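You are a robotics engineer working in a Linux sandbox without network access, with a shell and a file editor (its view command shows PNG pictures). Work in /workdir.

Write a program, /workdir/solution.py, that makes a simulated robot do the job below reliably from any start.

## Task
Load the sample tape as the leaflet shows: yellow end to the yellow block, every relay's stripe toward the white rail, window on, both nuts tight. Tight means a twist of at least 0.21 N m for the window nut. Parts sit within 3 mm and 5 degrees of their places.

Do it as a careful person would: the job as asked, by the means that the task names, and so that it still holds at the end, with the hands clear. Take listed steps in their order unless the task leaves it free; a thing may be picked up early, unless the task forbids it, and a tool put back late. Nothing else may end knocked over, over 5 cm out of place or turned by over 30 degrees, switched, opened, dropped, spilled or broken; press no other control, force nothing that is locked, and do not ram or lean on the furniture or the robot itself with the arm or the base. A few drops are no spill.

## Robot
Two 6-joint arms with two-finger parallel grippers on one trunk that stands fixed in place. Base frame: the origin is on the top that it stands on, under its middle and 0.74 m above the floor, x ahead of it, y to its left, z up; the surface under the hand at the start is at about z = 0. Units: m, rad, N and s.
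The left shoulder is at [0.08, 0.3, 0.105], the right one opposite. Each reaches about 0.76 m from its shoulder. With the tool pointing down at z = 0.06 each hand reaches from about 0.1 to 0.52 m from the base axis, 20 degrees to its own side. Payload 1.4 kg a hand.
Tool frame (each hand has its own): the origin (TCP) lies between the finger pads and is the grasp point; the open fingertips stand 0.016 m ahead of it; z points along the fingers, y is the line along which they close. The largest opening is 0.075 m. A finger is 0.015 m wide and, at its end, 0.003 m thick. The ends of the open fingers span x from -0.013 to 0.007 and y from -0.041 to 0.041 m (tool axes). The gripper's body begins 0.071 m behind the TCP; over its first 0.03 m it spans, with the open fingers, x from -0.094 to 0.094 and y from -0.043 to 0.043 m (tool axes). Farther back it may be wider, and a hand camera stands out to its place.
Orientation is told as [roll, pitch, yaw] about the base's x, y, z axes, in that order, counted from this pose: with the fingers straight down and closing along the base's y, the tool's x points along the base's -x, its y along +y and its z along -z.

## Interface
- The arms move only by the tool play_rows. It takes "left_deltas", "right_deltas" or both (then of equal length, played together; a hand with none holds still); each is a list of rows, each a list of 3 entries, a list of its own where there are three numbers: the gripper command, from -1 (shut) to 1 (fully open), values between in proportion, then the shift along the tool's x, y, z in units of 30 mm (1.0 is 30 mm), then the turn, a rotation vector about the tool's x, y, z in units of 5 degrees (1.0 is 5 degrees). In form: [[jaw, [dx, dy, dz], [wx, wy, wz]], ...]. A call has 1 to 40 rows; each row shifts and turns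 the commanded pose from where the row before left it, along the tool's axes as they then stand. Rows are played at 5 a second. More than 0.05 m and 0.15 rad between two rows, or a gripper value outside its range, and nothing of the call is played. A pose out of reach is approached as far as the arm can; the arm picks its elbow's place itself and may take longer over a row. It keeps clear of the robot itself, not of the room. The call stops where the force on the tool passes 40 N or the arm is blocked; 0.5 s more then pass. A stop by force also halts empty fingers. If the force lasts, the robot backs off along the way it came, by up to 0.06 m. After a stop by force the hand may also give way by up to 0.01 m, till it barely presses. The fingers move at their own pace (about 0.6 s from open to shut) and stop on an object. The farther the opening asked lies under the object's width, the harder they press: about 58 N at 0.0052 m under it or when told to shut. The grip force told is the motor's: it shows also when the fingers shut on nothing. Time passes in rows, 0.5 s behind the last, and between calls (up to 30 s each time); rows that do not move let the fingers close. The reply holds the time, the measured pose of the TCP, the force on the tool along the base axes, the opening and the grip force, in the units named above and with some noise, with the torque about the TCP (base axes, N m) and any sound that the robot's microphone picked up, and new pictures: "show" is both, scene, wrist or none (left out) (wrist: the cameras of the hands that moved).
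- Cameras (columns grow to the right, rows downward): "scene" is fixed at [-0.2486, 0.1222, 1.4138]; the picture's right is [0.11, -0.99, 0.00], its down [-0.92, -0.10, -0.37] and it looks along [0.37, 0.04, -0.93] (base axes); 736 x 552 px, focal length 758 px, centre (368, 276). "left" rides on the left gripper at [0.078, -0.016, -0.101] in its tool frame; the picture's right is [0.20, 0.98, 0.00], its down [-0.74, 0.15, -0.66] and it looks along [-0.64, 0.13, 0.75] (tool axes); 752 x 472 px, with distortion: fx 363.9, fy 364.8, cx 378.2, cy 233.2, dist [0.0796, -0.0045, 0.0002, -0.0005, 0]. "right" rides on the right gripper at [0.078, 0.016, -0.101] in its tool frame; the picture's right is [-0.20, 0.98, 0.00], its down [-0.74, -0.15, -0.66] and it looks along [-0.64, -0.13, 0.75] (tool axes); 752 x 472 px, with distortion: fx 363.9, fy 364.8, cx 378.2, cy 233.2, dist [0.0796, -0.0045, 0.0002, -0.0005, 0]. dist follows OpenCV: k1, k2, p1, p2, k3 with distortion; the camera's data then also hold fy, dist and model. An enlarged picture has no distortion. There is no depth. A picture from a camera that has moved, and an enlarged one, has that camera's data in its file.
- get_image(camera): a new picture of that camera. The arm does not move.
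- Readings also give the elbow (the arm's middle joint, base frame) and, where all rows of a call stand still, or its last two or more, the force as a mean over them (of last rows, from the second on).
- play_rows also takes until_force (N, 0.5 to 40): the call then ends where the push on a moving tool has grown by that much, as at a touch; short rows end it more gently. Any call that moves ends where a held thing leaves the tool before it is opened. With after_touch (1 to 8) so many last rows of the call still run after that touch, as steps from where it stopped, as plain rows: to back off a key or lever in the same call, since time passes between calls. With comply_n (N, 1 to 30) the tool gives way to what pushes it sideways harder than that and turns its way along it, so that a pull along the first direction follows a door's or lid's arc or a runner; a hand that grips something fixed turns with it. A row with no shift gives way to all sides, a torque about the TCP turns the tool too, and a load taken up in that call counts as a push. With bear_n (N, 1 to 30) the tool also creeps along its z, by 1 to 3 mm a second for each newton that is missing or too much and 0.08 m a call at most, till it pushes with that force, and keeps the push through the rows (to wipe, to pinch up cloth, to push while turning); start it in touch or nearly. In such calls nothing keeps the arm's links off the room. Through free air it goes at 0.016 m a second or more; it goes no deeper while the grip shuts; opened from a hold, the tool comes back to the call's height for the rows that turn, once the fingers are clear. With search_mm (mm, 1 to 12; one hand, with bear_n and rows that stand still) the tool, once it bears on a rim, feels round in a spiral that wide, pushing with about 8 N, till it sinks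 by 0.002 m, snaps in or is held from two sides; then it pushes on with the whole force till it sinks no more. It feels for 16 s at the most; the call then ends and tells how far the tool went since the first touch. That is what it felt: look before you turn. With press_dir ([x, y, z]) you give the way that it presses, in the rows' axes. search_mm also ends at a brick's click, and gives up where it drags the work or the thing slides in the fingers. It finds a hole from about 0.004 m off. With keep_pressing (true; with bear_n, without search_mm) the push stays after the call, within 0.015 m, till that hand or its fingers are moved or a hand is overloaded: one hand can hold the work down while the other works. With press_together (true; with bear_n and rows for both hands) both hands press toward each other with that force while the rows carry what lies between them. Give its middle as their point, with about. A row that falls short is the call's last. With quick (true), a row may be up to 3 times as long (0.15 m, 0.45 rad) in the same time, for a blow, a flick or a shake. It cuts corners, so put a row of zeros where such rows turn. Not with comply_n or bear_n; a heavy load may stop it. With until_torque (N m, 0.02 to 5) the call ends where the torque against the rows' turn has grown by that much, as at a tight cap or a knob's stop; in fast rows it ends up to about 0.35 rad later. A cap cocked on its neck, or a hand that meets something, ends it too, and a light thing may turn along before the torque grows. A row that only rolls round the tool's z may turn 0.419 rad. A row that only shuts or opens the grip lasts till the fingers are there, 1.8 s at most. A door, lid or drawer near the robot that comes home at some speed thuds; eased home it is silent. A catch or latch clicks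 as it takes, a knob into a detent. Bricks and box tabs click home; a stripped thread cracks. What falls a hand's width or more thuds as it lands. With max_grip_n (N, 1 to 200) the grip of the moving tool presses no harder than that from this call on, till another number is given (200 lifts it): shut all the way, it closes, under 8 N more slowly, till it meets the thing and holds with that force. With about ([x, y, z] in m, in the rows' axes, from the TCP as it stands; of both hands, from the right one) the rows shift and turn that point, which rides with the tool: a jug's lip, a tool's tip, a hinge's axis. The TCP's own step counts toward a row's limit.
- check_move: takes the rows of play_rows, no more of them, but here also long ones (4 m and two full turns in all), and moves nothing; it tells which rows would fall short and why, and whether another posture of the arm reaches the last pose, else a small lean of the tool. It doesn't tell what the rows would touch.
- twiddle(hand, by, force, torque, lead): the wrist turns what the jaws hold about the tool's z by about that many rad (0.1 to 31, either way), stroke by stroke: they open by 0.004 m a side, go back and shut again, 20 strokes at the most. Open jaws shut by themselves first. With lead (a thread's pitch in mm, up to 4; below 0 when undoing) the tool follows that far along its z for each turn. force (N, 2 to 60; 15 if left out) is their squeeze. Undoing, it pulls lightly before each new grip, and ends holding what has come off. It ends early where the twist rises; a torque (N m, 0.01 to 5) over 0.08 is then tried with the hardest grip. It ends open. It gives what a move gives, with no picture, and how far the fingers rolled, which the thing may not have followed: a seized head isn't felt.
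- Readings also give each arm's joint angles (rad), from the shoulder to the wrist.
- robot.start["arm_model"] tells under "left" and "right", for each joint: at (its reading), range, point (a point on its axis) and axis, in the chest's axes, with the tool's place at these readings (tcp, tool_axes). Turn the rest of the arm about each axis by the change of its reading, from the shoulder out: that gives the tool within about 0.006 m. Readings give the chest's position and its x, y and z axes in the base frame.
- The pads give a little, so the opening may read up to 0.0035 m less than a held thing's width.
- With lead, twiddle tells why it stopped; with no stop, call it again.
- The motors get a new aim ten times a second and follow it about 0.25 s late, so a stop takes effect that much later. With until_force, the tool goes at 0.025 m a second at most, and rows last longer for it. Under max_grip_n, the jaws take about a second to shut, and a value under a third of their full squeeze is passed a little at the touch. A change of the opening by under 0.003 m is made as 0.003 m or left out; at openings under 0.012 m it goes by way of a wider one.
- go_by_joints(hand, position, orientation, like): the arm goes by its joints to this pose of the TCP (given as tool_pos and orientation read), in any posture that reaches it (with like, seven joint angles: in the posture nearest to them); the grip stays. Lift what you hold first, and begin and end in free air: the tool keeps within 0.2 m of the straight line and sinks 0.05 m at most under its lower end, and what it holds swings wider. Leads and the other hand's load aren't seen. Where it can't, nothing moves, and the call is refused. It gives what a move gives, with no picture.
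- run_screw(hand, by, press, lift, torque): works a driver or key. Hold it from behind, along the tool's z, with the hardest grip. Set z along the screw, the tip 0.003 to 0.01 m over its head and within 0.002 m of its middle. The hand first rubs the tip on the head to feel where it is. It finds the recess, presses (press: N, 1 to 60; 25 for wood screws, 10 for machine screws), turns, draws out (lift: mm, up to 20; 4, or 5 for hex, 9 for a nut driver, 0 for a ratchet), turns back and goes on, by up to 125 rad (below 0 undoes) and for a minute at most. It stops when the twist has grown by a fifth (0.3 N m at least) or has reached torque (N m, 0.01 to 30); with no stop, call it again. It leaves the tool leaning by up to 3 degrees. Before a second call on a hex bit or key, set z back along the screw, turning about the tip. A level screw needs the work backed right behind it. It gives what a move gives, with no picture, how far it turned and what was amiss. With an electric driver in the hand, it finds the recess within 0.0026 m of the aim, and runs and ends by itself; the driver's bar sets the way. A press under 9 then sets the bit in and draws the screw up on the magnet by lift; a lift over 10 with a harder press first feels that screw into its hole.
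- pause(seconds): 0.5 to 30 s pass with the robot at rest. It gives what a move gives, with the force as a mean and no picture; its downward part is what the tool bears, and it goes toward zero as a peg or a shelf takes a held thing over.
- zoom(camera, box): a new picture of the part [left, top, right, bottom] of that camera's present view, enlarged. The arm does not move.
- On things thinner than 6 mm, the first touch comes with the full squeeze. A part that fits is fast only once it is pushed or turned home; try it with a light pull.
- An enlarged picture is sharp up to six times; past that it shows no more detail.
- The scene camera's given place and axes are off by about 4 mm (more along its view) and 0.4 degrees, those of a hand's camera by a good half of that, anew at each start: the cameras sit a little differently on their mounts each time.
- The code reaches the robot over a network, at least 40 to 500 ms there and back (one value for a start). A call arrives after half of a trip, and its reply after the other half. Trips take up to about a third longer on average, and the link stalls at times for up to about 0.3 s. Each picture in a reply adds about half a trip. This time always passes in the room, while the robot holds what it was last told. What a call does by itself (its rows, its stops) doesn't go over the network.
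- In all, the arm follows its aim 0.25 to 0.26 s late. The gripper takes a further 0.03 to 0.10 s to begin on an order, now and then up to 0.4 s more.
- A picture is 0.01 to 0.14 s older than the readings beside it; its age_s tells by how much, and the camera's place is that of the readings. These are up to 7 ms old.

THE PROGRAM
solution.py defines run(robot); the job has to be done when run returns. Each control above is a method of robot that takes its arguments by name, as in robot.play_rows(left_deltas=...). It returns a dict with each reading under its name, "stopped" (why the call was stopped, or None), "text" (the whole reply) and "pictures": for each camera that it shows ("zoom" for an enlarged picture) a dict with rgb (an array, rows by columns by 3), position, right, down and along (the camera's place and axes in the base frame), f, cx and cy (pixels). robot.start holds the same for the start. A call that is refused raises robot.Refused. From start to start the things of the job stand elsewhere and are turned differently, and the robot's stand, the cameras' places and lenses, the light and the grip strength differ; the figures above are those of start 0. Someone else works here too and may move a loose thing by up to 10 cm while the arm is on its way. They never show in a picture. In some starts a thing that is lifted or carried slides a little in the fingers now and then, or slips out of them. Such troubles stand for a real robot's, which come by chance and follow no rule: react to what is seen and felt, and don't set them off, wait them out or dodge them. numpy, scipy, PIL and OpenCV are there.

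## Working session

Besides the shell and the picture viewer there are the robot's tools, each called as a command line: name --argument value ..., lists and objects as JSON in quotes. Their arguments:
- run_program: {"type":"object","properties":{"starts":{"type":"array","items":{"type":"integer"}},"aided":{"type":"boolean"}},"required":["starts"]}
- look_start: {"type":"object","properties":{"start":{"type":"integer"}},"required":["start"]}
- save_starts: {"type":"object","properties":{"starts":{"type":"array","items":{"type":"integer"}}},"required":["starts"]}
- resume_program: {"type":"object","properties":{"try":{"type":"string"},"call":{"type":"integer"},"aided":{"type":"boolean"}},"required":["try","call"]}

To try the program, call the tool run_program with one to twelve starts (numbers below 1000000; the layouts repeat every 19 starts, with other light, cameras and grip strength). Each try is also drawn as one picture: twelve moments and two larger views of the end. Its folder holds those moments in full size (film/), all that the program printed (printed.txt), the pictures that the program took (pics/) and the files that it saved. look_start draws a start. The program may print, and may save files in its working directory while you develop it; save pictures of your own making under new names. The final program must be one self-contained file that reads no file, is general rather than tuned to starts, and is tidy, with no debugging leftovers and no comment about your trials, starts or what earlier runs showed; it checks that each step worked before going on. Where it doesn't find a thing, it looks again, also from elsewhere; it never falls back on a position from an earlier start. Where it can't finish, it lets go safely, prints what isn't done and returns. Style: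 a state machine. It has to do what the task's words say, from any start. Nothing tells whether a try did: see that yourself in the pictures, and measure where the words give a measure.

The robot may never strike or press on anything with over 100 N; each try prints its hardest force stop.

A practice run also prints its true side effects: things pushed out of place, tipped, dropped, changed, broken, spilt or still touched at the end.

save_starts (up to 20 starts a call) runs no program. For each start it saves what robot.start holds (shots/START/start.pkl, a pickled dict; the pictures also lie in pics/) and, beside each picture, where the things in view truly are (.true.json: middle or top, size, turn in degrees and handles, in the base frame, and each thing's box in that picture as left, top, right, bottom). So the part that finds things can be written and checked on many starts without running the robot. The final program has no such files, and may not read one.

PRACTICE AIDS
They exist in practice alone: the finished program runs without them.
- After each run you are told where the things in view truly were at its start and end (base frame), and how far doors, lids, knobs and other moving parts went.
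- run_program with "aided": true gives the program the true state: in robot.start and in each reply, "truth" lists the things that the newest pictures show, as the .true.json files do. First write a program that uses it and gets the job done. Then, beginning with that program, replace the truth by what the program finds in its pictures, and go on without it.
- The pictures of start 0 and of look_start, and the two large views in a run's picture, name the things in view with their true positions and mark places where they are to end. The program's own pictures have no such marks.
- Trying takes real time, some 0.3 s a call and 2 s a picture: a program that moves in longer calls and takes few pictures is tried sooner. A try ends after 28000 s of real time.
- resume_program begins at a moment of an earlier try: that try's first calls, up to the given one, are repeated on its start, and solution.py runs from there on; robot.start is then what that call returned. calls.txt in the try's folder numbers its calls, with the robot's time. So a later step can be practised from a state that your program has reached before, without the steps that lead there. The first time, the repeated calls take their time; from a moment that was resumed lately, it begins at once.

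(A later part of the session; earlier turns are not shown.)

```bash
cd /workdir; cat src/hunt.py src/plan.py src/hand.py
```

```text
# ---------------------------------------------------------------- finding things on the table

CELL = 0.003
GRID = np.mgrid[0:1, -0.96:0.96:CELL, -0.06:0.81:CELL][::-1, 0].transpose(1, 2, 0)
AHEAD = np.array([0.3, 0, 0])       # the middle of the hands' common workspace
BOARD = 0.004                      # half the height of the boards that things may lie on


def window(mask, border=0):
    """The rows and the columns that hold the cells of a mask."""
    return tuple(slice(max(index.min(initial=10 ** 6) - border, 0), index.max(initial=0) + border + 1) for index in np.nonzero(mask))


def top_view(pictures, grid, others):
    """Eight layers of edges and four of colours: what the pictures show at the grid's points, as if seen from above."""
    total, weights = np.zeros((12,) + grid.shape[:2], np.float32), np.full(grid.shape[:2], 0.03, np.float32)
    for picture in pictures:
        pixels, sight = picture.project(grid), picture.eye - grid
        weight = np.minimum(0.5 * sight[..., 2] / dot(sight, sight), 1).astype(np.float32) ** 4
        seen = picture.shows(pixels) & (weight > 0.001)
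        seen[seen] = picture.sees(grid[seen], others)
        if seen.any():
            rows, columns = part = window(seen, 3)
            weight = (weight * cv2.erode(seen.astype(np.float32), None, iterations=2))[part]
            edges = directions(sample(picture.tone, pixels[part]), 1)
            total[:8, rows, columns] += weight * (edges - edges.mean(0))
            total[8:, rows, columns] += weight * sample(picture.colours, pixels[part]).transpose(2, 0, 1)
            weights[part] += weight
    return total / weights


def hunt(pictures, kind, lift, others, count, wanted):
    """Scores and poses, the best first, in which a thing that lies flat so high over the table matches the pictures.
    Only the wanted cells of the grid count."""
    shape, middle = kind.sign, lift - kind.shape.low[2] * kind.small
    rim = np.flatnonzero((np.abs(shape.points[:, 2] - kind.top) < 2 * MM) & (np.abs(shape.tangents[:, 2]) < 0.1))
    rim = rim[::len(rim) // 100 + 1]
    _, field, members = np.unique(2 * shape.colour + shape.present, return_inverse=True, return_counts=True)
    marks = np.vstack([shape.points[rim], shape.spots])
    weights = np.r_[np.minimum(shape.weight[rim], 1) / len(rim), 0.3 * (shape.present - 0.5) / members[field]].astype(np.float32)
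    border = int(length(marks[:, :2]).max() / CELL) + 2
    grid, wanted = GRID[window(wanted, border)], wanted[window(wanted, border)]
    layers = np.pad(top_view(pictures, grid + (middle + kind.top) * EZ, others), ((0, 0), (border, border), (border, border)))
    part = rows, columns = window(wanted)
    best, yaws = np.zeros(wanted.shape, np.float32), np.zeros(wanted.shape)
    for yaw in np.arange(0, 1 if kind.small else 360 / len(kind.twins), 3) * DEG:
        turn, score = spin(EZ, yaw), np.zeros_like(best[part])
        kinds = np.r_[direction_index(np.cross(EZ, rotate(turn, shape.tangents[rim]))), 8 + shape.colour]
        for layer, (u, v, _), weight in zip(kinds, np.round(rotate(turn, marks) / CELL).astype(int) + border, weights):
            cv2.scaleAdd(layers[layer, v:, u:][rows, columns], float(weight), score, score)
        yaws[part][score > best[part]] = yaw
        best[part] = np.maximum(best[part], score * wanted[part])
    found = []
    while len(found) < count and best.max() > 0:
        cell = np.unravel_index(np.argmax(best), best.shape)
        found.append((best[cell], shift(grid[cell] + middle * EZ) @ spin(EZ, yaws[cell])))
        best[length(grid - grid[cell]) < (0.02 if kind.small else 0.05)] = 0
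    return found


def within(place, radius):
    """The cells of the grid that are near a place."""
    return length((GRID - place)[..., :2]) < radius


def sighting(picture, kind, guess, others):
    """The fit of the jig from a rough guess, if the picture shows enough of it and bears it out."""
    if len(Edges(picture, kind.shape, guess, others).index) > 350:
        fit = best_fit(picture, kind, [slid(picture, kind, guess @ spin(EZ, a * DEG), 50, others) for a in (-6, -3, 0, 3, 6)], 10, others)
        if fit.score > kind.belief + 0.05:
            fit.picture, fit.seen = picture, inverse(picture.pose) @ fit.pose
            return fit


def find_leaflet(pictures, others):
    fits = [Fit(pictures, LEAFLET.shape, pose, (20, 14, 10, 7, 5), (0.02, 0.02, MM, 0.2 * DEG, 0.2 * DEG, 0.1), others=others)
            for _, pose in hunt(pictures, LEAFLET, 0, others, 3, within(AHEAD, 0.5))]
    LOG("leaflet", scores=[round(fit.score, 2) for fit in fits], pose=max(fits, key=lambda fit: fit.score).pose)
    return [Thing(LEAFLET, fit.pose) for fit in sorted(fits, key=lambda fit: fit.score)[-1:] if fit.score > LEAFLET.belief]


def find_parts(pictures, kind, room, middle, radius, fallen):
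    """Things of a kind that may lie within a radius of a place, besides those that are known, the likeliest first.
    One that may have fallen is also looked for on top of the jig."""
    near, free = within(middle, radius), room.gap(GRID + 0.012 * EZ, floor=False) > 0.004
    count, found = 24 if kind is NUT else 14 if kind.small else 4, []
    guesses = hunt(pictures, kind, BOARD, room.things, count, near & free)
    covered = near & (JIG.shape.gap(carry(inverse(room.things[1].pose), GRID + 0.012 * EZ)) < 0.004)
    if fallen and covered.any():
        guesses += [(score - 0.1, pose) for score, pose in hunt(pictures, kind, BLOCK_TOP, room.things, count // 2, covered)]
    known = np.array([thing.place for thing in room.things if thing.kind is kind]).reshape(-1, 3)

    def proof(picture, thing):
        """How well a picture bears a thing out, unless it shows another on that line of sight."""
        fit = recognise(picture, thing, picture.hiding(carry(thing.pose, 1.5 * kind.hull + 0.01 * unit(kind.hull)), room.things))
        aside = length(np.cross(np.vstack([thing.place, known]) - picture.eye, unit(fit.pose[:3, 3] - picture.eye)))
        return fit.score * (aside[0] < 0.012 + kind.size / 6 and aside[1:].min(initial=1) > 0.011)

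    for score, pose in guesses:
        thing = Thing(kind, pose)
        hull = carry(shift(4 * MM * EZ) @ pose, kind.hull[kind.hull[:, 2] > kind.top - 2 * MM])
        views = sorted(pictures, key=lambda picture: length(picture.eye - thing.place) - 2 * picture.sees(hull, room.things).mean())
        thing.rank = 2 * score + np.sort([proof(picture, thing) for picture in views[:3]])[-2:].mean()
        thing.rank -= 4 * max(length(thing.place - middle) - 0.8 * radius, 0)
        thing.rank -= 0.4 * sum(length(thing.place - blank) < 0.025 for blank in room.blanks)
        found.append(thing)
    found.sort(key=lambda thing: -thing.rank)
    LOG("found", kind=kind.name, things=[(round(t.rank, 2), t.place.round(3).tolist(), round(heading(t.pose) / DEG)) for t in found[:11 if kind is RELAY else 4]])
    return found


# ---------------------------------------------------------------- choosing a grip, and where to change it

FINGER_ROOM = 0.016
PATIENCE = 120                     # states that one step of the leaflet may take
HOP, TIPPED = 1.5, 0.4             # the costs of putting a thing down, and of doing so a little aslant


def efforts(arm, thing, poses):
    """The cost of holding a thing in each of the poses with each of its grips; infinite where the hand cannot."""
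    kind = thing.kind
    T = poses[:, None, None] @ kind.grips
    tilt = np.pi - lean(T)
    cost = np.where((tilt < 52 * DEG) & (np.abs(T[..., 2, 1]) < 0.6), kind.awkward + 0.8 * tilt ** 2 + T[..., 2, 1] ** 2, np.inf)
    some = np.nonzero(np.isfinite(cost))
    cost[some] += arm.strain(T[some]) + np.maximum(arm.strain(T[some] @ BACK_OFF), arm.strain(LIFT @ T[some]))
    some = np.nonzero(np.isfinite(cost))
    points, keep = map(np.array, zip(*(hand_points(width + FINGER_ROOM) for width in kind.widths)))
    spare = (arm.room.gap(carry(T[some][:, None], points[some[1]]), [thing]) - keep[some[1]]).min(1, initial=1)
    cost[some] += np.where(spare > 0, 0.3 * np.exp(-spare / 0.004), np.inf)
    return cost


def resting_poses(arms, thing):
    """Poses in which a thing can be put down between the arms, clear of everything else."""
    kind, room = thing.kind, arms[0].room
    spots = np.mgrid[0.13:0.41:0.02, -0.3:0.35:0.02, 0.05:0.06:1].reshape(3, -1).T
    free = room.gap(spots * [1, 1, 0.2], [thing], floor=False)
    rank = np.max([length(spots - arm.kin.base) for arm in arms], 0) + 5 * (0.05 - free)
    chosen = []
    for k in np.argsort(rank):
        if len(chosen) < (8 if kind.small else 20) and all(length(spots[k] - spot) > 0.07 for spot in chosen):
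            chosen.append(spots[k])
    poses = (shift(chosen)[:, None, None] @ spin(EZ, np.arange(12) * 30 * DEG)[:, None] @ kind.faces).reshape(-1, 4, 4)
    poses[:, 2, 3] -= kind.foot(poses)
    return poses[room.gap(carry(poses[:, None], kind.hull), [thing], floor=False).min(1) > 0.015]


class Plan:
    """The arm and the grip for a thing's next move, and its goal: the seat, or a rest from which it is taken anew."""

    def __init__(self, arms, thing, seat):
        kind = thing.kind
        lying = shift(max(-kind.foot(thing.pose), 0) * EZ) @ thing.pose
        taking = np.array([efforts(arm, thing, lying[None])[0] for arm in arms])
        for grip in thing.spoiled:
            taking[grip] += 1.0
        seating = np.array([efforts(arm, thing, seat.poses(seat.release)) for arm in arms]) + seat.awkward
        direct = onward = seating.min(1)
        if (taking + direct).min() > taking.min() + HOP:
            rests = resting_poses(arms, thing)
            holding = np.array([efforts(arm, thing, rests) for arm in arms])
            putting = HOP + reduce(np.minimum, (np.roll(holding, (-dy, -dp), (2, 3)) + TIPPED * abs(dp) for dy, dp in kind.leeway))
            for _ in range(5 if len(rests) else 0):
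                via = putting + (holding + onward[:, None]).min((0, 2, 3))[:, None, None]
                onward = np.minimum(direct, via.min(1))
        self.choice = a, y, p = np.unravel_index(np.argmin(taking + onward), taking.shape)
        self.cost = (taking + onward)[a, y, p]
        self.arm, self.grip, self.width = arms[a], kind.grips[y, p], kind.widths[y]
        self.twin, self.rest = np.argmin(seating[a, :, y, p]), None
        if onward[a, y, p] < direct[a, y, p]:
            k = np.argmin(via[a, :, y, p])
            others = tuple(((kind.leeway + (y, p)) % kind.grips.shape[:2]).T)
            other = np.argmin(holding[a, k][others] + TIPPED * np.abs(kind.leeway[:, 1]))
            self.rest = rests[k] @ kind.grips[others][other] @ inverse(self.grip)


class Seat:
    """A part's place in the jig or in the part of another seat. The part meets that from `entry` above its place, and is
    let go `release` above it. A large part becomes one with the jig, which is then of the kind `whole`."""

    def __init__(self, name, kind, base, place, entry, release, whole=None, awkward=0.0):
        self.name, self.kind, self.base, self.place = name, kind, base, np.array(place)
        self.entry, self.release, self.whole, self.awkward = entry, release, whole, awkward
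        self.thing, self.tight, self.done = None, False, False
        self.patience, self.mishaps = PATIENCE, 0

    @property
    def pose(self):
        return self.thing.pose

    def poses(self, height=0.0):
        return self.base.pose @ shift(self.place + height * EZ) @ self.kind.twins

    def misfit(self, pose):
        """How far the middle of a part in this pose is beside its place, and how high over that its foot is at most."""
        off = inverse(self.poses()[0]) @ pose
        foot = self.kind.hull * [1, 1, 0] + self.kind.shape.low[2] * EZ
        return length(off[:2, 3]), (carry(off, foot) - foot)[:, 2].max()

    def holds(self, pose):
        """Whether a part in this pose has dropped home. One picture tells a small part's height only roughly."""
        aside, height = self.misfit(pose)
        if not self.kind.small:
            return aside < 0.0028 and height < 0.004
        return aside < 0.0035 and height < (0.0125 if self.kind is NUT else 0.007)


def leaflet_steps(jig):
    """The seats in the order of the leaflet."""
    strip = Seat("the strip", STRIP, jig, (0, 0, PLATE_TOP), 0.02, 0.0, FILLED_JIG)
    relays = [Seat("relay %d" % (k + 1), RELAY, strip, ((k - 3.5) * POCKET_PITCH, 0, 0.0105), 0.0195, 0.0118) for k in range(8)]
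    window = Seat("the window", WINDOW, jig, (0, 0, BLOCK_TOP), STUD_TOP - BLOCK_TOP, 0.0, CLOSED_JIG)
    plumb = np.where(PITCHES == 0, 0, np.inf)
    nuts = [Seat("the nut at the %s block" % end, NUT, jig, (x, 0, BLOCK_TOP + 0.014), 0.016, 0.0095, awkward=plumb)
            for end, x in (("yellow", -STUD_X), ("black", STUD_X))]
    return [strip, *relays, window, *nuts]


# ---------------------------------------------------------------- the hand

# Sections of a finger in the tool's axes, in mm: z, x of the sloping edge, thickness. Its straight edge faces the camera.
FINGER = np.array([(14.5, -4.8, 2.4), (8.5, -10.3, 3.6), (0.5, -17.4, 5.0), (-7.5, -22.8, 6.3), (-15.5, -28.7, 8.4),
                   (-25.5, -37, 12.8), (-37.5, -49, 17.8), (-47.5, -62, 22.0), (-58, -84, 25), (-68, -94, 25)])
FINGER_FRONT, FULL_OPENING = 6.3, 0.075
PAD = np.array([0.0, 0.0, 0.0105])


def finger_corners(opening):
    """Corners of the sections of both fingers: finger, section, corner, xyz."""
    return MM * np.array([[[(x, side * (opening / MM / 2 + y), z) for x in (back, FINGER_FRONT) for y in (0, thick)]
                           for z, back, thick in FINGER] for side in (-1, 1)])


def finger_shape(opening):
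    """The outlines of the fingers that the hand's own camera sees."""
    s = Shape(1.5)
    for side, corners in zip((-1, 1), finger_corners(opening) / MM):
        for k in range(7):
            s.edge(corners[k, 3], corners[k + 1, 3], EX, side * EY)
        for k in range(4):
            s.edge(corners[k, 0], corners[k + 1, 0], -side * EY, unit(0.7 * EZ - EX))
        s.edge(corners[0, 0] + EX, corners[0, 2] - EX, -side * EY, EZ, 2)
        s.edge(corners[0, 2] - EZ / 2, corners[0, 3] - EZ / 2, EX, EZ, 6)
    return s.finish()


def hide_fingers(picture, opening):
    corners = finger_corners(opening)
    pieces = [finger[k:k + 2] for finger in corners for k in range(len(FINGER) - 1)]
    pieces.append(MM * np.array([(x, y, z) for x in (-94, 12) for y in (-66, 66) for z in (-66, -90)]))
    for piece in pieces:
        pixels = picture.project(carry(picture.tool, piece.reshape(-1, 3)))
        hull = cv2.convexHull(np.clip(pixels, -9000, 9000).astype(np.int32))
        cv2.fillConvexPoly(picture.hidden, hull, 1)
        cv2.polylines(picture.hidden, [hull], True, 1, int(3 + picture.f / 90))


def hand_points(opening):
    """Points on the fingers, the hand, its camera and the wrist, and the room that each should keep."""
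    corners = finger_corners(opening)
    corners[:, 0, :, 2] += 1.5 * MM
    fingers = np.concatenate([corners[:, :3].reshape(-1, 3), corners[:, 3:, 1::2].reshape(-1, 3),
                              corners[:, 1:6, 1::2].mean(2).reshape(-1, 3)])
    body = [(x, y, -85) for x in (-90, -40, 10) for y in (-45, 45)]
    body += [(x, y, z) for x in (65, 92) for y in (-28, 28) for z in (-90, -115)]
    body += [(-44 + x, y, z) for x, y in ((-60, 0), (40, 0), (0, -45), (0, 45)) for z in (-140, -200)]
    points = np.vstack([fingers, MM * np.array(body)])
    return points, np.interp(-points[:, 2], (0, 0.05, 0.085), (0, 0.006, 0.018))
```

```bash
cd /workdir; cat src/parts.py src/rec.py
```

```text
# ---------------------------------------------------------------- the parts

STUD_X, STUD_TOP, BLOCK_TOP, PLATE_TOP = 0.122, 0.0585, 0.0375, 0.016
STRIP_HEIGHT, POCKET_PITCH = 0.021, 0.024


def jig_shape(spacing=3):
    """x from the yellow to the black block, y toward the white rail, z = 0 at the table."""
    s = Shape(spacing)
    s.box((-138, -45, 2), (138, 45, 16), 1.5)
    for end in (-1, 1):
        s.box((end * 106.5, -28, 14), (end * 138, 28, 37.5), 1.0, foot=0)
        s.box((end * 26, 15.15, 14), (end * 106.5, 43.15, 35.8), 0.8, foot=0)
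        s.box((end * 26, -15.15, 14), (end * 106.5, -27.15, 35.8), 0.8, foot=0)
        s.lathe(end * 122, 0, [(4, 37.5), (4, 56.9), (3, 58.5)], (0.3, 0.5, 1))
        s.paint((end * 30, 18, 35.8), (end * 103, 40, 35.8), EZ, PALE, spacing=12)
        s.paint((end * 109, -25, 37.5), (end * 135, 25, 37.5), EZ, WARM, end < 0, 7)
    s.patch(-136.5, -100.4, -41.5, -32.5, 16)
    return s.finish()


def strip_shape(spacing=2):
    """x from the yellow end on, z = 0 under the pockets."""
    s = Shape(spacing)
    s.patch(-106, 106, -22, 22, 21)
    for x in (np.arange(8) - 3.5) * 24:
        s.patch(x - 9.3, x + 9.3, -13.3, 13.3, 21)
        s.box((x - 9.85, -13.8, 0), (x + 9.85, 13.8, 20), foot=1, weight=0.3, solid=False)
        if x < 84:
            s.block((x + 9.3, -13.8, 0), (x + 14.7, 13.8, 21))
    s.edge((-94.2, -18, 21), (-94.2, 18, 21), EZ)
    for side in (-1, 1):
        s.block((-106, side * 13.3, 20.5), (106, side * 22, 21))
        s.block((-93.8, side * 13.3, 0), (93.8, side * 13.8, 21))
        s.block((side * 93.3, -13.3, 20.5), (side * 106, 13.3, 21))
        s.block((side * 93.3, -13.3, 0), (side * 93.8, 13.3, 21))
        s.edge((-106, side * 18, 21), (-94.2, side * 18, 21), EZ)
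        s.paint((side * 96, -16, 21), (side * 104, 16, 21), EZ, WARM, side < 0)
    return s.finish()


def window_shape(spacing=3):
    s = Shape(spacing)
    for side in (-1, 1):
        s.box((-136, side * 26, 0), (136, side * 23, 5.1), 0.5, foot=1)
        s.box((side * 136, -23, 0), (side * 133, 23, 5.1), 0.5, foot=1, weight=2)
        s.ring(side * 122, 0, 5, 4.9, (0, 1), (0, 1), 0.5)
        s.paint((-134, side * 24, 5.1), (134, side * 25, 5.1), EZ, BLUE, spacing=12)
    s.lathe(0, 0, [(8, 5), (8, 9), (11, 11), (11, 23), (9, 25)], (1, 0, 2, 2, 2))
    return s.finish()


def relay_shape(spacing=1):
    """The origin in its middle, the stripe toward +y."""
    s, x, y, z = Shape(spacing), 7.5, 6.5, 3.4
    s.box((-x, -12, -8.2), (x, 12, 9), 0.8, foot=1)
    s.edge((-7, y, 9), (7, y, 9), EZ, weight=2)
    s.edge((-7, 12, z), (7, 12, z), EY, weight=2)
    for side in (-1, 1):
        s.edge((side * x, y, z), (side * x, y, 8.2), side * EX, weight=2)
        s.edge((side * x, y, z), (side * x, 11.2, z), side * EX, weight=2)
        s.paint((side * x, -12, -8), (side * x, 12, z), side * EX, WARM, spacing=3.5)
        s.paint((side * x, -12, z), (side * x, y, 9), side * EX, WARM, spacing=3)
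        s.paint((side * x, y, z), (side * x, 12, 9), side * EX, PALE, spacing=2.7)
    s.paint((-x, -12, 9), (x, y, 9), EZ, WARM, spacing=3)
    s.paint((-x, -12, -8), (x, -12, 9), -EY, WARM, spacing=3.3)
    s.paint((-x, 12, -8), (x, 12, z), EY, WARM, spacing=3.3)
    s.paint((-x, y, 9), (x, 12, 9), EZ, PALE, spacing=2.7)
    s.paint((-x, 12, z), (x, 12, 9), EY, PALE, spacing=2.7)
    for pin in (-8.8, -2.9, 2.9, 8.8):
        s.outline([(-7.5, pin - 0.5, -9), (7.5, pin - 0.5, -9), (7.5, pin + 0.5, -9), (-7.5, pin + 0.5, -9)], -EZ, 0.7)
    s.paint((-x, -9, -8.5), (x, 9, -8.5), -EZ, DARK, spacing=5.5)
    return s.finish()


def blot_shape():
    """How a relay looks from afar, whichever way it lies."""
    s = Shape(4)
    s.ring(0, 0, 5, 11, (0, 1), (0, 1), 0.05)
    s.paint((-6, -6, 5), (6, 6, 5), EZ, WARM, spacing=3)
    for x, y, _ in 23 * around(np.arange(12) * np.pi / 6):
        s.paint((x - 1, y - 1, 5), (x + 1, y + 1, 5), EZ, WARM, 0)
    return s.finish()


def nut_shape(spacing=0.8):
    """The origin in the middle of its axis, the hub toward -z."""
    s = Shape(spacing)
    s.lathe(0, 0, [(8.3, -9), (9, -8.3), (9, -2.91), (14.55, -2.9), (14.55, 9)], (0.6, 0.6, 0, 1, 1))
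    s.ring(0, 0, 9, 4.24, (0, 1), (0, 1), 3)
    s.ring(0, 0, -9, 4.24, (0, -1), (0, -1), 3)
    s.paint((-10, -10, 9), (10, 10, 9), EZ, BLUE, 0, 5)
    return s.finish()


def leaflet_shape(spacing=6):
    """The origin in the middle of its foot; it leans back toward +y."""
    s = Shape(spacing)
    face = unit([0, -265, 134])
    s.outline([(-210, 0, 1), (210, 0, 1), (210, 134, 265), (-210, 134, 265)], face)
    s.paint((-210, 4, 1), (210, 16, 1), EZ, PALE)
    s.paint((-210, -16, 1), (210, -4, 1), EZ, PALE, 0)
    for side in (-1, 1):
        s.paint((side * 216, 0, 1), (side * 246, 12, 1), EZ, PALE, 0, 6)
    s.solids.append((np.array([EX, -EX, EY, EZ, face]), MM * np.array([210, 210, 193, 265, 0])))
    return s.finish()


def body_shape():
    """The trunk and the feet of the arms."""
    s = Shape(50)
    s.lathe(0, 0, [(53, 0), (53, 55)], (1, 1))
    s.lathe(0, 0, [(28, 0), (28, 900)], (1, 1))
    for side in (-1, 1):
        s.lathe(60, 300 * side, [(68, 0), (68, 380)], (1, 1))
        s.box((-20, 185 * side, 0), (104, 415 * side, 58))
    return s.finish()


PITCHES = wrap(np.arange(24) * 15 * DEG)
TIP = MM * np.array([0.8, 0, 16])
FACES = spin(np.array([EX, EX, EY, EY, EX, EX]), DEG * np.array([0, 180, 90, -90, 90, -90]))   # the ways to lie on a face


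class Kind:
    """A kind of thing: its shape, the height in it (mm) of the outlines that tell it from afar, and the fit score from
    which a sighting of it is believed."""

    def __init__(self, name, shape, top=0, belief=0.5, roughness=0.5, sign=None):
        self.name, self.shape, self.top, self.belief, self.roughness = name, shape, top * MM, belief, roughness
        self.sign, self.twins = sign or shape, FACES[:1]
        self.hull = shape.points[::max(1, len(shape.points) // 60)]
        self.size = length(shape.high - shape.low)
        self.small = self.size < 0.06

    def held(self, yaws, widths, tip, depth=0, faces=1, twins=1):
        """Its grips, by yaw and pitch: their widths, the height of the fingertips in it when it is upright, and how far they
        pass its middle (all in mm). It can be set down on so many faces, and looks the same in so many turns."""
        upright = np.cos(PITCHES) > 0.8
        heights = MM * np.where(upright, tip + 5.5 * np.abs(np.sin(PITCHES)) + depth * np.cos(PITCHES), 0)
        turned = spin(EZ, DEG * np.array(yaws))[:, None] @ frame(TOOL_DOWN) @ spin(EY, PITCHES)
        self.grips = shift(heights[:, None] * EZ) @ turned @ shift(MM * depth * EZ - TIP)
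        self.awkward = np.where(upright | self.small, 0.0, np.inf)
        self.widths = MM * np.resize(widths, len(yaws))
        self.faces, self.twins = FACES[:faces], spin(EZ, np.arange(twins) * 2 * np.pi / twins)
        # Steps of yaw and pitch to the grips that stand for a grip when it is set down: a small thing rights itself.
        self.leeway = np.array([(y, p) for y in range(0, len(yaws), len(yaws) // twins) for p in ((0, 1, -1) if self.small else (0,))])
        return self

    def foot(self, pose):
        """The height of its lowest point in a pose."""
        return (pose[..., 2, :3] @ self.shape.points.T).min(-1) + pose[..., 2, 3]


BODY, LEAFLET, JIG = Kind("robot", body_shape()), Kind("leaflet", leaflet_shape(), 1, 0.3), Kind("jig", jig_shape(), 36.5, 0.4)
FILLED_JIG = Kind("jig", jig_shape().add(strip_shape(3), PLATE_TOP * EZ), 36.5, 0.4)
CLOSED_JIG = Kind("jig", jig_shape().add(strip_shape(6), PLATE_TOP * EZ).add(window_shape(), BLOCK_TOP * EZ), 36.5, 0.4)
STRIP = Kind("strip", strip_shape(), 21).held((0, 180), 44, 13)
RELAY = Kind("relay", relay_shape(), 5, 0.56, sign=blot_shape()).held((0, 90, 180, 270), (24, 15), 1, faces=6)
WINDOW = Kind("window", window_shape(), 5).held(range(0, 360, 30), 22, 11, twins=2)
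NUT = Kind("nut", nut_shape(), 9, 0.6, 1.1).held(range(0, 360, 30), 30, -1, depth=5, faces=3, twins=12)


# ---------------------------------------------------------------- recognising a part at close range

def tilts(angles, ways):
    """Rotations that lean the vertical by each of the angles in so many ways."""
    return np.concatenate([np.eye(4)[None]] + [spin(around(np.arange(ways) * 2 * np.pi / ways), np.full(ways, a * DEG)) for a in angles])


RELAY_TURNS = (tilts((17, 34), 8)[:, None, None] @ spin(EZ, np.arange(24) * 15 * DEG)[:, None] @ FACES).reshape(-1, 4, 4)


def votes(colours):
    """How much these colours speak for a relay's orange, for its white and for its black."""
    return colours[..., :3] @ np.float32([[2, -1, -1], [0, 1.6, 0], [0, 0, 0.6]]) - np.float32([1, 0.6, 0.3])


def relay_guesses(picture, place, others):
    """Poses of a relay near a place, first flat ones and then any, for which the colours of the picture speak most."""
    shape, cell, half, reach = RELAY.shape, 0.002, 9, 11
    sight = unit(picture.eye - place)
    right = unit(np.cross(sight, picture.pose[:3, 1]))
    axes = np.array([right, np.cross(sight, right)])
    cells = cell * np.moveaxis(np.mgrid[-half - reach:half + reach + 1, -half - reach:half + reach + 1], 0, -1)
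    pixels = picture.project(place + cells @ axes)
    field = votes(sample(picture.colours, pixels)) * picture.shows(pixels)[..., None]
    for other in others:
        known = carry(other.pose, other.shape.spots[(other.shape.colour == WARM) & (other.shape.present > 0)])
        known = length(pixels[..., None, :] - picture.project(known[picture.sees(known, others)])) < 4 * picture.scale(place)
        field[known.any(-1)] = np.minimum(field[known.any(-1)], 0)
    turns, size = RELAY_TURNS[:, :3, :3], 2 * half + 1
    u, v = np.round(axes @ turns @ shape.spots.T / cell).astype(int).transpose(1, 0, 2) + half
    slots = np.ravel_multi_index((np.arange(len(turns))[:, None], shape.colour, u, v), (len(turns), 3, size, size))
    areas = shape.area * np.maximum(sight @ turns @ shape.spot_normals.T, 0)
    templates = np.bincount(slots.ravel(), areas.ravel(), len(turns) * 3 * size * size).astype(np.float32).reshape(len(turns), -1)
    scores = templates @ sliding_window_view(field, (size, size), (0, 1)).reshape((2 * reach + 1) ** 2, -1).T
    places = picture.at_height(pixels[half:-half, half:-half].reshape(-1, 2), place[2])
    guesses, merit = [], scores.max(1)
    for count in [24 * len(FACES)] * 5 + [len(turns)] * 6:
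        k = np.argmax(merit[:count])
        guesses.append(frame(turns[k], places[np.argmax(scores[k])]))
        merit[(turns * turns[k]).sum((1, 2)) > 1 + 2 * np.cos(22 * DEG)] = -np.inf
    return guesses


def nut_guesses(picture, place, others):
    """Poses of a nut near a place whose outlines lie best on the picture's edges: upright, overturned, leaning and on its rim."""
    scale, guesses = picture.scale(place), []
    for turns, count in ((FACES[:1], 1), (FACES[1:2], 1), (tilts((17, 34, 48), 12), 4), (tilts((90,), 24), 3)):
        poses = shift(place) @ turns
        found = [Edges(picture, NUT.shape, pose).slide(22 * scale, max(2, int(round(scale)))) for pose in poses]
        guesses += [picture.swung(poses[k], found[k][0]) for k in np.argsort([-score for _, score in found])[:count]]
    return guesses


def slid(picture, kind, pose, reach, others=()):
    """The pose moved across the picture, by up to reach mm, to where the outlines lie best."""
    scale = picture.scale(pose[:3, 3])
    return picture.swung(pose, Edges(picture, kind.shape, pose, others).slide(reach * scale, max(2, int(round(scale))))[0])


def refine(picture, kind, guess, reach, others=(), lit=True, **options):
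    """Fits a part from a guess that is within reach mm. Out of the hand's shadow, wrong colours lower a relay's score,
    and a small part gets a bonus for the colours or the edges that it explains."""
    scale = picture.scale(guess[:3, 3])
    last = max(2, kind.roughness * scale)
    reaches = np.round(np.geomspace(max(reach * scale, last + 1), last, 4 + int(reach))).astype(int)
    fit = Fit([picture], kind.shape, guess, reaches, others=others, **options)
    fit.score *= ramp(fit.count, 10, 40)
    if kind.small:
        taken = any(length(fit.pose[:3, 3] - other.place) < 0.012 for other in others if other.kind is kind)
        fit.score *= ramp(kind.foot(fit.pose) / max(picture.eye[2], 0.2), -0.11, -0.055) * (not taken)
    if kind is RELAY and lit:
        areas, colours = kind.shape.colouring(picture, fit.pose, others)
        support = areas @ (votes(colours) * [1, 1, 3])[np.arange(len(areas)), kind.shape.colour]
        fit.score, fit.bonus = fit.score * ramp(support / (areas.sum() + 10), -0.1, 0.65) * ramp(support, 0, 260), support / 1000 * (not taken)
    if kind is NUT and lit:
        fit.score *= ramp(fit.count, 50, 150) * (1 - ramp(kind.foot(fit.pose), 0.02, 0.04) * np.sin(lean(fit.pose)) ** 2 / 2)
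        fit.bonus = fit.count * (fit.score - 0.5) / 350
    return fit


def best_of(fits):
    return max(fits, key=lambda fit: fit.score + fit.bonus)


def best_fit(picture, kind, guesses, reach, others=(), **options):
    """The best of the fits from several guesses. Near twin edges can hold a fit back, so it is also tried nearer and farther."""
    best = best_of(refine(picture, kind, guess, reach, others, **options) for guess in guesses)
    nudges = [shift(share * (best.pose[:3, 3] - picture.eye)) @ best.pose for share in (-0.025, 0.025) if kind.small]
    return best_of([best] + [refine(picture, kind, guess, 1, others, **options) for guess in nudges])


def yellow_ends(picture, pose, others):
    """How yellow a strip is at the end that should be so, and at the other."""
    areas, colours = STRIP.shape.colouring(picture, pose, others)
    return [weights @ colours[:, WARM] / (weights.sum() + 8) for weights in (areas * (STRIP.shape.present == end) for end in (1, 0))]


def levelled(pose):
    """The pose turned to lie flat on its lowest face."""
    up = FACES[np.argmax(FACES[:, 2, :3] @ pose[2, :3]), 2, :3]
    axis = np.cross(up, pose[2, :3])
    return pose @ spin(unit(axis), np.arcsin(min(length(axis), 1)))


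def recognise(picture, thing, others=(), anew=True):
    """Fits a thing that may be a little off. Taken anew, a small one may also be turned any way."""
    kind = thing.kind
    if not kind.small:
        guesses = [slid(picture, kind, thing.pose @ spin(EZ, a * DEG), 11, others) for a in (0, -3, 3)]
        fit = best_fit(picture, kind, guesses + [thing.pose], 6, others)
        fit = best_fit(picture, kind, fit.pose @ shift(np.outer((0, -POCKET_PITCH, POCKET_PITCH), EX)), 3, others)
        if kind is STRIP and yellow_ends(picture, fit.pose, others)[1] > 0.4:
            fit = refine(picture, kind, fit.pose @ spin(EZ, np.pi), 2, others)
        return fit
    guesses = (relay_guesses if kind is RELAY else nut_guesses)(picture, thing.place, others) if anew else []
    fit = best_fit(picture, kind, guesses + [slid(picture, kind, thing.pose, reach, others) for reach in (2, 11, 22)], 3, others)
    flat = best_fit(picture, kind, [levelled(fit.pose)], 2, others, slack=[0.02] * 3 + [0.6 * DEG] * 3)
    if flat.score + flat.bonus > fit.score + fit.bonus - 0.04:
        fit = flat
    if kind is NUT:
        axis = fit.pose[:3, 2]
        fit.pose = fit.pose @ spin(EZ, angle_about(axis, fit.pose[:3, 0], EX if abs(axis[2]) > 0.99 else np.cross(EZ, axis)))
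    return fit
```

```bash
cd /workdir; cat src/kin.py src/vis.py
```

```text
from contextlib import suppress
from functools import lru_cache, reduce

import cv2
import numpy as np
from numpy.lib.stride_tricks import sliding_window_view
from scipy.optimize import least_squares
from scipy.spatial.transform import Rotation

# ---------------------------------------------------------------- geometry
# Poses are 4 x 4 matrices. The helpers also take stacks of vectors and of poses.

EX, EY, EZ = np.eye(3)
MM, DEG = 0.001, np.pi / 180
TOOL_DOWN = np.diag([-1.0, 1.0, -1.0])


def length(v):
    return np.linalg.norm(v, axis=-1)


def unit(v):
    return np.asarray(v, float) / np.maximum(length(v), 1e-12)[..., None]


def dot(a, b):
    return (a * b).sum(-1)


def wrap(angle):
    return (angle + np.pi) % (2 * np.pi) - np.pi


def around(angle):
    return np.stack([np.cos(angle), np.sin(angle), 0.0 * angle], -1)


def angle_about(axis, a, b):
    return np.arctan2(dot(axis, np.cross(a, b)), dot(a, b) - dot(a, axis) * dot(b, axis))


def frame(R=np.eye(3), p=(0, 0, 0)):
    p = np.asarray(p, float)
    T = np.zeros(np.broadcast_shapes(R.shape[:-2], p.shape[:-1]) + (4, 4))
    T[..., :3, :3], T[..., :3, 3], T[..., 3, 3] = R, p, 1
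    return T


def shift(p):
    return frame(p=p)


def spin(axis, angle, point=(0, 0, 0)):
    """A turn about an axis through a point."""
    vector = np.asarray(angle, float)[..., None] * axis
    R = Rotation.from_rotvec(vector.reshape(-1, 3)).as_matrix().reshape(vector.shape + (3,))
    return frame(R, point - rotate(R, point))


def rotate(T, vectors):
    R, vectors = T[..., :3, :3], np.asarray(vectors, float)
    return vectors @ R.T if R.ndim == 2 else np.einsum("...ij,...j->...i", R, vectors)


def carry(T, points):
    return rotate(T, points) + T[..., :3, 3]


def inverse(T):
    R = np.swapaxes(T[..., :3, :3], -1, -2)
    return frame(R, -rotate(R, T[..., :3, 3]))


def twist(T):
    return np.r_[T[:3, 3], Rotation.from_matrix(T[:3, :3]).as_rotvec()]


def untwist(step):
    return frame(cv2.Rodrigues(np.array(step[3:], float))[0], step[:3])


def between(A, B, share):
    return A @ untwist(share * twist(inverse(A) @ B))


def apart(A, B):
    """Distance and angle between two poses."""
    step = twist(inverse(A) @ B)
    return length(step[:3]), length(step[3:])


def offset(A, B):
    """The shift and the turn about the vertical from one pose to another."""
    return np.r_[B[:3, 3] - A[:3, 3], twist(B @ inverse(A))[5]]


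def lean(T):
    """The angle between a pose's z axis and the vertical."""
    return np.arccos(np.clip(T[..., 2, 2], -1, 1))


def heading(T):
    return np.arctan2(T[..., 1, 0], T[..., 0, 0])


class Kinematics:
    """One arm: a vertical joint, three parallel ones, and two that meet in the wrist."""
    USED = [0, 1, 3, 4, 5, 6]

    def __init__(self, model, chest):
        self.q0 = np.array(model["at"])[self.USED]
        self.low, self.high = np.array(model["range"])[self.USED].T
        self.points = np.array(model["point"])[self.USED] + chest
        self.axes = unit(np.array(model["axis"])[self.USED])
        self.tool0 = frame(Rotation.from_matrix(np.array(model["tool_axes"]).T).as_matrix(), model["tcp"] + chest)
        p, a = self.points, self.axes
        along = np.linalg.lstsq(np.column_stack([a[4], -a[5]]), p[5] - p[4], rcond=None)[0]
        self.wrist0 = p[4] + along[0] * a[4]
        self.base = p[0] * [1, 1, 0]

    def links(self, q):
        links = [np.eye(4)]
        for k in range(6):
            links.append(links[-1] @ spin(self.axes[k], q[..., k] - self.q0[k], self.points[k]))
        return links[1:]

    def tool(self, q):
        return self.links(q)[-1] @ self.tool0

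    def joints(self, T):
        """Joint angles for a tool pose, without regard to their ranges. Too far away, the elbow is straight."""
        p, a, n = self.points, self.axes, self.axes[1]
        moved = T @ inverse(self.tool0)
        d1 = angle_about(a[0], self.wrist0 - p[0], carry(moved, self.wrist0) - p[0])
        d1 = wrap(self.q0[0] + d1) - self.q0[0]
        moved = spin(a[0], -d1, p[0]) @ moved
        roll = rotate(moved, a[5])
        pitch = angle_about(n, a[4], np.sign(a[4] @ np.cross(n, a[5])) * np.cross(n, roll))
        pitched = spin(n, pitch)
        reach = carry(moved, self.wrist0) - rotate(pitched, self.wrist0 - p[3]) - p[1]
        upper, fore = p[2] - p[1], p[3] - p[2]
        l1, l2, l3 = (length(np.cross(n, v)) for v in (upper, fore, reach))
        bend = angle_about(n, upper, fore)
        d3 = np.sign(bend) * np.arccos(np.clip((l3 * l3 - l1 * l1 - l2 * l2) / (2 * l1 * l2), -1, 1)) - bend
        d2 = angle_about(n, upper + rotate(spin(n, d3), fore), reach)
        d5 = angle_about(a[4], a[5], rotate(inverse(pitched), roll))
        d6 = angle_about(a[5], a[4], rotate(inverse(pitched @ spin(a[4], d5)) @ moved, a[4]))
        return self.q0 + np.stack([d1, d2, d3, wrap(pitch - d2 - d3), d5, d6], -1)

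    def margin(self, q):
        """How far the joint that is nearest to an end of its range is from it."""
        return np.minimum(q - self.low, self.high - q).min(-1)


# ---------------------------------------------------------------- pictures and the shapes in them

WARM, PALE, DARK, BLUE = range(4)


def ramp(value, low, high):
    return np.clip((value - low) / (high - low), 0, 1)


def camera_pose(data):
    axes = np.column_stack([data["right"], data["down"], data["along"]])
    return frame(Rotation.from_matrix(axes).as_matrix(), data["position"])


def sample(image, pixels):
    pixels = np.asarray(pixels, np.float32)
    flat = pixels.reshape(len(pixels), -1, 2)
    values = cv2.remap(image, flat[..., 0], flat[..., 1], cv2.INTER_LINEAR, borderMode=cv2.BORDER_REPLICATE)
    return values.reshape(pixels.shape[:-1] + image.shape[2:])


def directions(tone, spread=3):
    """For each of eight directions, how much of an edge lies across it at or next to each pixel."""
    gx, gy = cv2.Sobel(tone, -1, 1, 0) / 4, cv2.Sobel(tone, -1, 0, 1) / 4
    xx, xy, yy = (product @ np.ones(3, np.float32) for product in (gx * gx, gx * gy, gy * gy))
    strength, angle = (xx + yy) / (xx + yy + 0.15 ** 2), 0.5 * np.arctan2(2 * xy, xx - yy)
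    layers = (strength * ((np.cos(angle - k * np.pi / 8) ** 2) ** 2) ** 2 for k in range(8))
    return np.array([cv2.GaussianBlur(cv2.dilate(layer, np.ones((spread, spread))), (0, 0), 0.8) for layer in layers], np.float32)


def direction_index(across):
    return np.round(np.arctan2(across[..., 1], across[..., 0]) * 8 / np.pi).astype(int) % 8


class Picture:
    """A picture without distortion, with the place of its camera."""

    def __init__(self, data):
        self.rgb, self.pose = data["rgb"], camera_pose(data)
        self.f, self.centre = data["f"], np.array([data["cx"], data["cy"]]) - 0.5
        self.height, self.width = self.rgb.shape[:2]
        self.hidden = np.zeros((self.height, self.width), np.uint8)

    @property
    @lru_cache(6)
    def tone(self):
        return cv2.GaussianBlur(np.log(self.rgb.astype(np.float32) + 40), (0, 0), 0.7)

    @lru_cache(3)
    def layers(self, shrink):
        return directions(cv2.resize(self.tone, None, fx=1 / shrink, fy=1 / shrink, interpolation=cv2.INTER_AREA))

    @property
    @lru_cache(3)
    def colours(self):
        """How orange or yellow, how white, how black and how blue each pixel is. Glare pales orange; shade greys white."""
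        r, g, b = cv2.split(cv2.GaussianBlur(self.rgb.astype(np.float32), (0, 0), 0.7))
        least, most = np.minimum(np.minimum(r, g), b), np.maximum(np.maximum(r, g), b)
        return cv2.merge([ramp((r - b) / (r + 15) + 0.1 * ramp(r, 170, 220), 0.27, 0.42) * ramp((r + 5) / (g + 5), 0.88, 0.98),
                          (0.4 * ramp(least, 25, 45) + 0.6 * ramp(least, 90, 210)) * ramp(least / (most + 1), 0.7, 0.82),
                          ramp(most, 90, 40), ramp((b - r) / (b + 15), 0.25, 0.45) * ramp((b + 5) / (g + 5), 1.05, 1.25)])

    @property
    def eye(self):
        return self.pose[:3, 3]

    def scale(self, point):
        """Pixels to a millimetre at a point."""
        return MM * self.f / length(point - self.eye)

    def pixels(self, points):
        """Pixels of points that are given in the camera's axes."""
        return self.centre + self.f * points[..., :2] / np.maximum(points[..., 2:], 1e-3)

    def project(self, points):
        return self.pixels(carry(inverse(self.pose), points))

    def rays(self, pixels):
        xy = (np.asarray(pixels, float) - self.centre) / self.f
        return rotate(self.pose, np.concatenate([xy, np.ones_like(xy[..., :1])], -1))

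    def at_height(self, pixels, z):
        rays = self.rays(pixels)
        return self.eye + rays * (z - self.eye[2]) / np.minimum(rays[..., 2:], -1e-3)

    def shows(self, pixels, border=3):
        u, v = np.moveaxis(np.round(pixels).astype(int), -1, 0)
        inside = (u >= border) & (v >= border) & (u < self.width - border) & (v < self.height - border)
        return inside & (self.hidden[np.clip(v, 0, self.height - 1), np.clip(u, 0, self.width - 1)] == 0)

    def sees(self, points, others=()):
        """Which of the points are in view and not behind one of the other things."""
        seen = self.shows(self.project(points)) & (dot(points - self.eye, self.pose[:3, 2]) > 0.02)
        for other in others:
            seen &= ~other.hides(points, self.eye)
        return seen

    def hiding(self, points, others):
        """Those of the other things that hide one of the points."""
        return [other for other in others if other.hides(points, self.eye).any()]

    def swung(self, pose, step):
        """The pose turned about the camera so that it appears shifted by so many pixels."""
        pixel = self.project(pose[:3, 3])
        return spin(np.cross(unit(self.rays(pixel)), unit(self.rays(pixel + step))), 1.0, self.eye) @ pose


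class Shape:
    """A part's edges (points with the two faces that meet there), coloured spots and convex solids, drawn up in mm."""

    def __init__(self, spacing):
        self.spacing, self.rows, self.paints, self.solids = spacing, [], [], []

    def edge(self, a, b, n1, n2=None, weight=1.0, smooth=False):
        a, b = np.asarray(a, float), np.asarray(b, float)
        count = max(1, int(round(length(b - a) / self.spacing)))
        for s in (np.arange(count) + 0.5) / count:
            self.rows.append(np.r_[MM * (a + s * (b - a)), unit(b - a), n1, n1 if n2 is None else n2, smooth, weight])

    def outline(self, corners, normal, weight=1.0):
        for a, b in zip(corners, corners[1:] + corners[:1]):
            self.edge(a, b, normal, weight=weight)

    def patch(self, x0, x1, y0, y1, z, weight=1.0):
        self.outline([(x0, y0, z), (x1, y0, z), (x1, y1, z), (x0, y1, z)], EZ, weight)

    def paint(self, low, high, normal, colour, present=1, spacing=None):
        """A flat field, between two corners, that has a colour or lacks it."""
        size = np.subtract(high, low)
        counts = np.maximum(np.round(np.abs(size) / (spacing or 2 * self.spacing)), 1).astype(int)
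        area = np.prod(np.abs(size[size != 0])) / counts.prod()
        for cell in np.ndindex(*counts):
            self.paints.append(np.r_[MM * (low + size * (np.array(cell) + 0.5) / counts), normal, colour, present, area])

    def block(self, low, high):
        self.solids.append((np.vstack([np.eye(3), -np.eye(3)]), MM * np.r_[np.maximum(low, high), -np.minimum(low, high)]))

    def box(self, low, high, bevel=0.0, foot=0.3, weight=1.0, solid=True):
        low, high = np.minimum(low, high), np.maximum(low, high)
        ends = {-1: low + bevel, 1: high - bevel}
        if solid:
            self.block(low + bevel / 2, high - bevel / 2)
        for k in range(3):
            i, j = (k + 1) % 3, (k + 2) % 3
            for si, sj in ((-1, -1), (-1, 1), (1, -1), (1, 1)):
                a = np.zeros(3)
                a[i], a[j] = ends[si][i], ends[sj][j]
                b = a.copy()
                a[k], b[k] = ends[-1][k], ends[1][k]
                n1, n2 = si * np.eye(3)[i], sj * np.eye(3)[j]
                share = weight * (foot if (n1 + n2)[2] < 0 else 1.0)
                if share and bevel:
                    for n in (n1, n2):
                        self.edge(a + bevel * n, b + bevel * n, n, unit(n1 + n2), share)
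                elif share:
                    self.edge(a, b, n1, n2, share)

    def ring(self, x, y, z, radius, face1, face2, weight=1.0):
        """A circle between two faces, each given by the outward and the upward part of its normal."""
        count = max(12, int(round(2 * np.pi * radius / self.spacing)))
        for out in around(np.arange(count) * 2 * np.pi / count):
            normals = [unit(r * out + h * EZ) for r, h in (face1, face2)]
            self.rows.append(np.r_[MM * (np.array([x, y, z]) + radius * out), np.cross(EZ, out), normals[0], normals[1], 0, weight])

    def lathe(self, x, y, profile, weights):
        """A round body from its (radius, height) points, lowest first, with a weight for the circle at each."""
        faces = [(0, -1)] + [(z1 - z0, r0 - r1) for (r0, z0), (r1, z1) in zip(profile, profile[1:])] + [(0, 1)]
        for k, (radius, z) in enumerate(profile):
            if weights[k]:
                self.ring(x, y, z, radius, faces[k], faces[k + 1], weights[k])
        step, axis, sides = np.pi / 24, np.array([x, y, 0]), around(np.arange(12) * np.pi / 6)
        for (r0, z0), (r1, z1) in zip(profile, profile[1:]):
            if r0 == r1:
                for a in np.arange(48) * step:
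                    p = axis + r0 * around(a)
                    self.edge(p + z0 * EZ, p + z1 * EZ, around(a - step / 2), around(a + step / 2), smooth=True)
                self.solids.append((np.vstack([sides, EZ, -EZ]), MM * np.r_[sides @ axis + 0.95 * r0, z1, -z0]))

    def add(self, other, offset):
        """Takes in another shape at an offset in metres."""
        self.rows += [np.r_[row[:3] + offset, row[3:]] for row in other.rows]
        self.solids += [(normals, offsets + normals @ offset) for normals, offsets in other.solids]
        return self.finish()

    def finish(self):
        rows, paints = np.array(self.rows), np.array(self.paints).reshape(-1, 9)
        self.points, self.tangents, self.n1, self.n2 = (rows[:, i:i + 3] for i in (0, 3, 6, 9))
        self.smooth, self.weight = rows[:, 12] > 0, rows[:, 13]
        self.spots, self.spot_normals = paints[:, :3], paints[:, 3:6]
        self.colour, self.present, self.area = paints[:, 6].astype(int), paints[:, 7], paints[:, 8]
        self.low, self.high = self.points.min(0), self.points.max(0)
        return self

    def gap(self, points):
        """About how far each point is from the solids; below zero inside one."""
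        return np.min([(points @ normals.T - offsets).max(-1) for normals, offsets in self.solids], 0)

    def covers(self, points, eye):
        """Which of the points lie behind one of the solids, seen from the eye."""
        sight, distance, middle = unit(eye - points), length(eye - points), (self.low + self.high) / 2
        covered = length(np.cross(middle - eye, sight)) < 0.6 * length(self.high - self.low)
        points, sight, distance, behind = points[covered], sight[covered], distance[covered], False
        for normals, offsets in self.solids:
            rate, room = normals @ sight.T, offsets[:, None] - 1e-4 - normals @ points.T
            t = room / np.where(np.abs(rate) < 1e-9, 1e-9, rate)
            behind |= np.maximum(np.where(rate < 0, t, 0).max(0), 0) < np.where(rate >= 0, t, distance).min(0)
        covered[covered] = behind
        return covered

    def visible(self, eye):
        """Indices of the edge points that can be seen from the eye."""
        d1, d2 = dot(self.n1, eye - self.points), dot(self.n2, eye - self.points)
        index = np.flatnonzero((d1 * d2 < 0) | ((d1 > 0) & ~self.smooth))
        return index[~self.covers(self.points[index], eye)]

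    def colouring(self, picture, pose, others=()):
        """The area in square mm that each coloured spot shows, and the colours that the picture has there."""
        eye, spots = carry(inverse(pose), picture.eye), carry(pose, self.spots)
        areas = self.area * np.maximum(dot(self.spot_normals, unit(eye - self.spots)), 0) * picture.sees(spots, others)
        return areas, sample(picture.colours, picture.project(spots))


class Edges:
    """The edge points of a shape as one picture should show them."""

    def __init__(self, picture, shape, pose, others=()):
        self.picture, self.seen = picture, inverse(picture.pose) @ pose
        index = shape.visible(inverse(self.seen)[:3, 3])
        self.index = index[picture.sees(carry(pose, shape.points[index]), others)]
        self.points, self.weight = shape.points[self.index], shape.weight[self.index]
        self.local = carry(self.seen, self.points)
        self.pixels = picture.pixels(self.local)
        self.along = unit(picture.pixels(carry(self.seen, self.points + 1e-4 * shape.tangents[self.index])) - self.pixels)
        self.across = self.along[:, ::-1] * [-1, 1]

    def match(self, reach):
        """For each point, the offset to the likeliest edge within reach pixels and the trust in it."""
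        line = self.pixels[:, None] + np.arange(-reach - 2, reach + 3)[None, :, None] * self.across[:, None]
        tone = sum(sample(self.picture.tone, line + s * self.along[:, None]) for s in (-1.5, 0, 1.5)) / 3
        strength = length(tone[:, 2:] - tone[:, :-2])
        left, mid, right = strength[:, :-2], strength[:, 1:-1], strength[:, 2:]
        steps = np.arange(-reach, reach + 1)
        trust = np.where((mid >= left) & (mid > right), mid ** 2 / (mid ** 2 + 0.1 ** 2), 0)
        best = np.argmax(trust * mid ** 0.4 * np.exp(-0.5 * (steps / (0.6 * reach)) ** 2), 1)
        left, mid, right, trust = (a[np.arange(len(best)), best] for a in (left, mid, right, trust))
        return steps[best] + np.clip(0.5 * (right - left) / np.maximum(2 * mid - left - right, 1e-6), -0.5, 0.5), trust

    def slopes(self):
        """Pixels across each edge for a shift and a turn of the shape in its own axes."""
        (x, y, z), (nx, ny) = self.local.T, self.across.T
        push = (self.picture.f / z)[:, None] * np.column_stack([nx, ny, -(nx * x + ny * y) / z]) @ self.seen[:3, :3]
        return np.hstack([push, np.cross(self.points, push)])

    def slide(self, reach, shrink):
        """The shift, within reach pixels, that lays the points best on the picture's edges, and how well they lie."""
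        if len(self.index) < 10:
            return np.zeros(2), 0.0
        n = int(reach / shrink) + 1
        layers = np.pad(self.picture.layers(shrink), ((0, 0), (n, n + 1), (n, n + 1)), constant_values=0.15)
        total = np.zeros((2 * n + 1, 2 * n + 1), np.float32)
        for k, (u, v), weight in zip(direction_index(self.across), ((self.pixels + 0.5) / shrink).astype(int), self.weight):
            total += weight * layers[k, v:v + 2 * n + 1, u:u + 2 * n + 1]
        v, u = np.unravel_index(np.argmax(total), total.shape)
        return shrink * np.array([u - n, v - n], float), total[v, u] / self.weight.sum()


class Fit:
    """The pose near a guess in which a shape's edges lie best on the edges in the pictures; its score goes from 0 to 1."""

    def __init__(self, pictures, shape, guess, reaches, slack=(0.02,) * 3 + (0.3,) * 3, axes=np.eye(3), others=()):
        scaled = np.kron(np.eye(2), axes) / np.array(slack)[:, None]
        pose, prior = guess, scaled.T @ scaled
        self.pose, self.score, self.bonus, self.count, self.information = guess, 0.0, 0.0, 0, prior
        for reach in reaches:
            views = [edges for edges in (Edges(picture, shape, pose, others) for picture in pictures) if len(edges.index) > 3]
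            if not views:
                return
            offset, trust = map(np.concatenate, zip(*(edges.match(reach) for edges in views)))
            slopes, weight = np.vstack([edges.slopes() for edges in views]), np.concatenate([edges.weight for edges in views])
            drift, step, width = twist(inverse(guess) @ pose), np.zeros(6), 0.35 * reach
            for _ in range(4):
                w = weight * trust / (1 + ((offset - slopes @ step) / width) ** 2) ** 2 / (4 * width ** 2 + 2)
                information = slopes.T @ (slopes * w[:, None]) + prior
                step = np.linalg.solve(information, slopes.T @ (w * offset) - prior @ drift)
            pose = pose @ untwist(step)
        self.pose, self.count, self.information = pose, len(offset), information
        self.score = float(weight @ (trust * np.exp(-0.5 * ((offset - slopes @ step) / (0.6 * reaches[-1])) ** 2)) / weight.sum())
```

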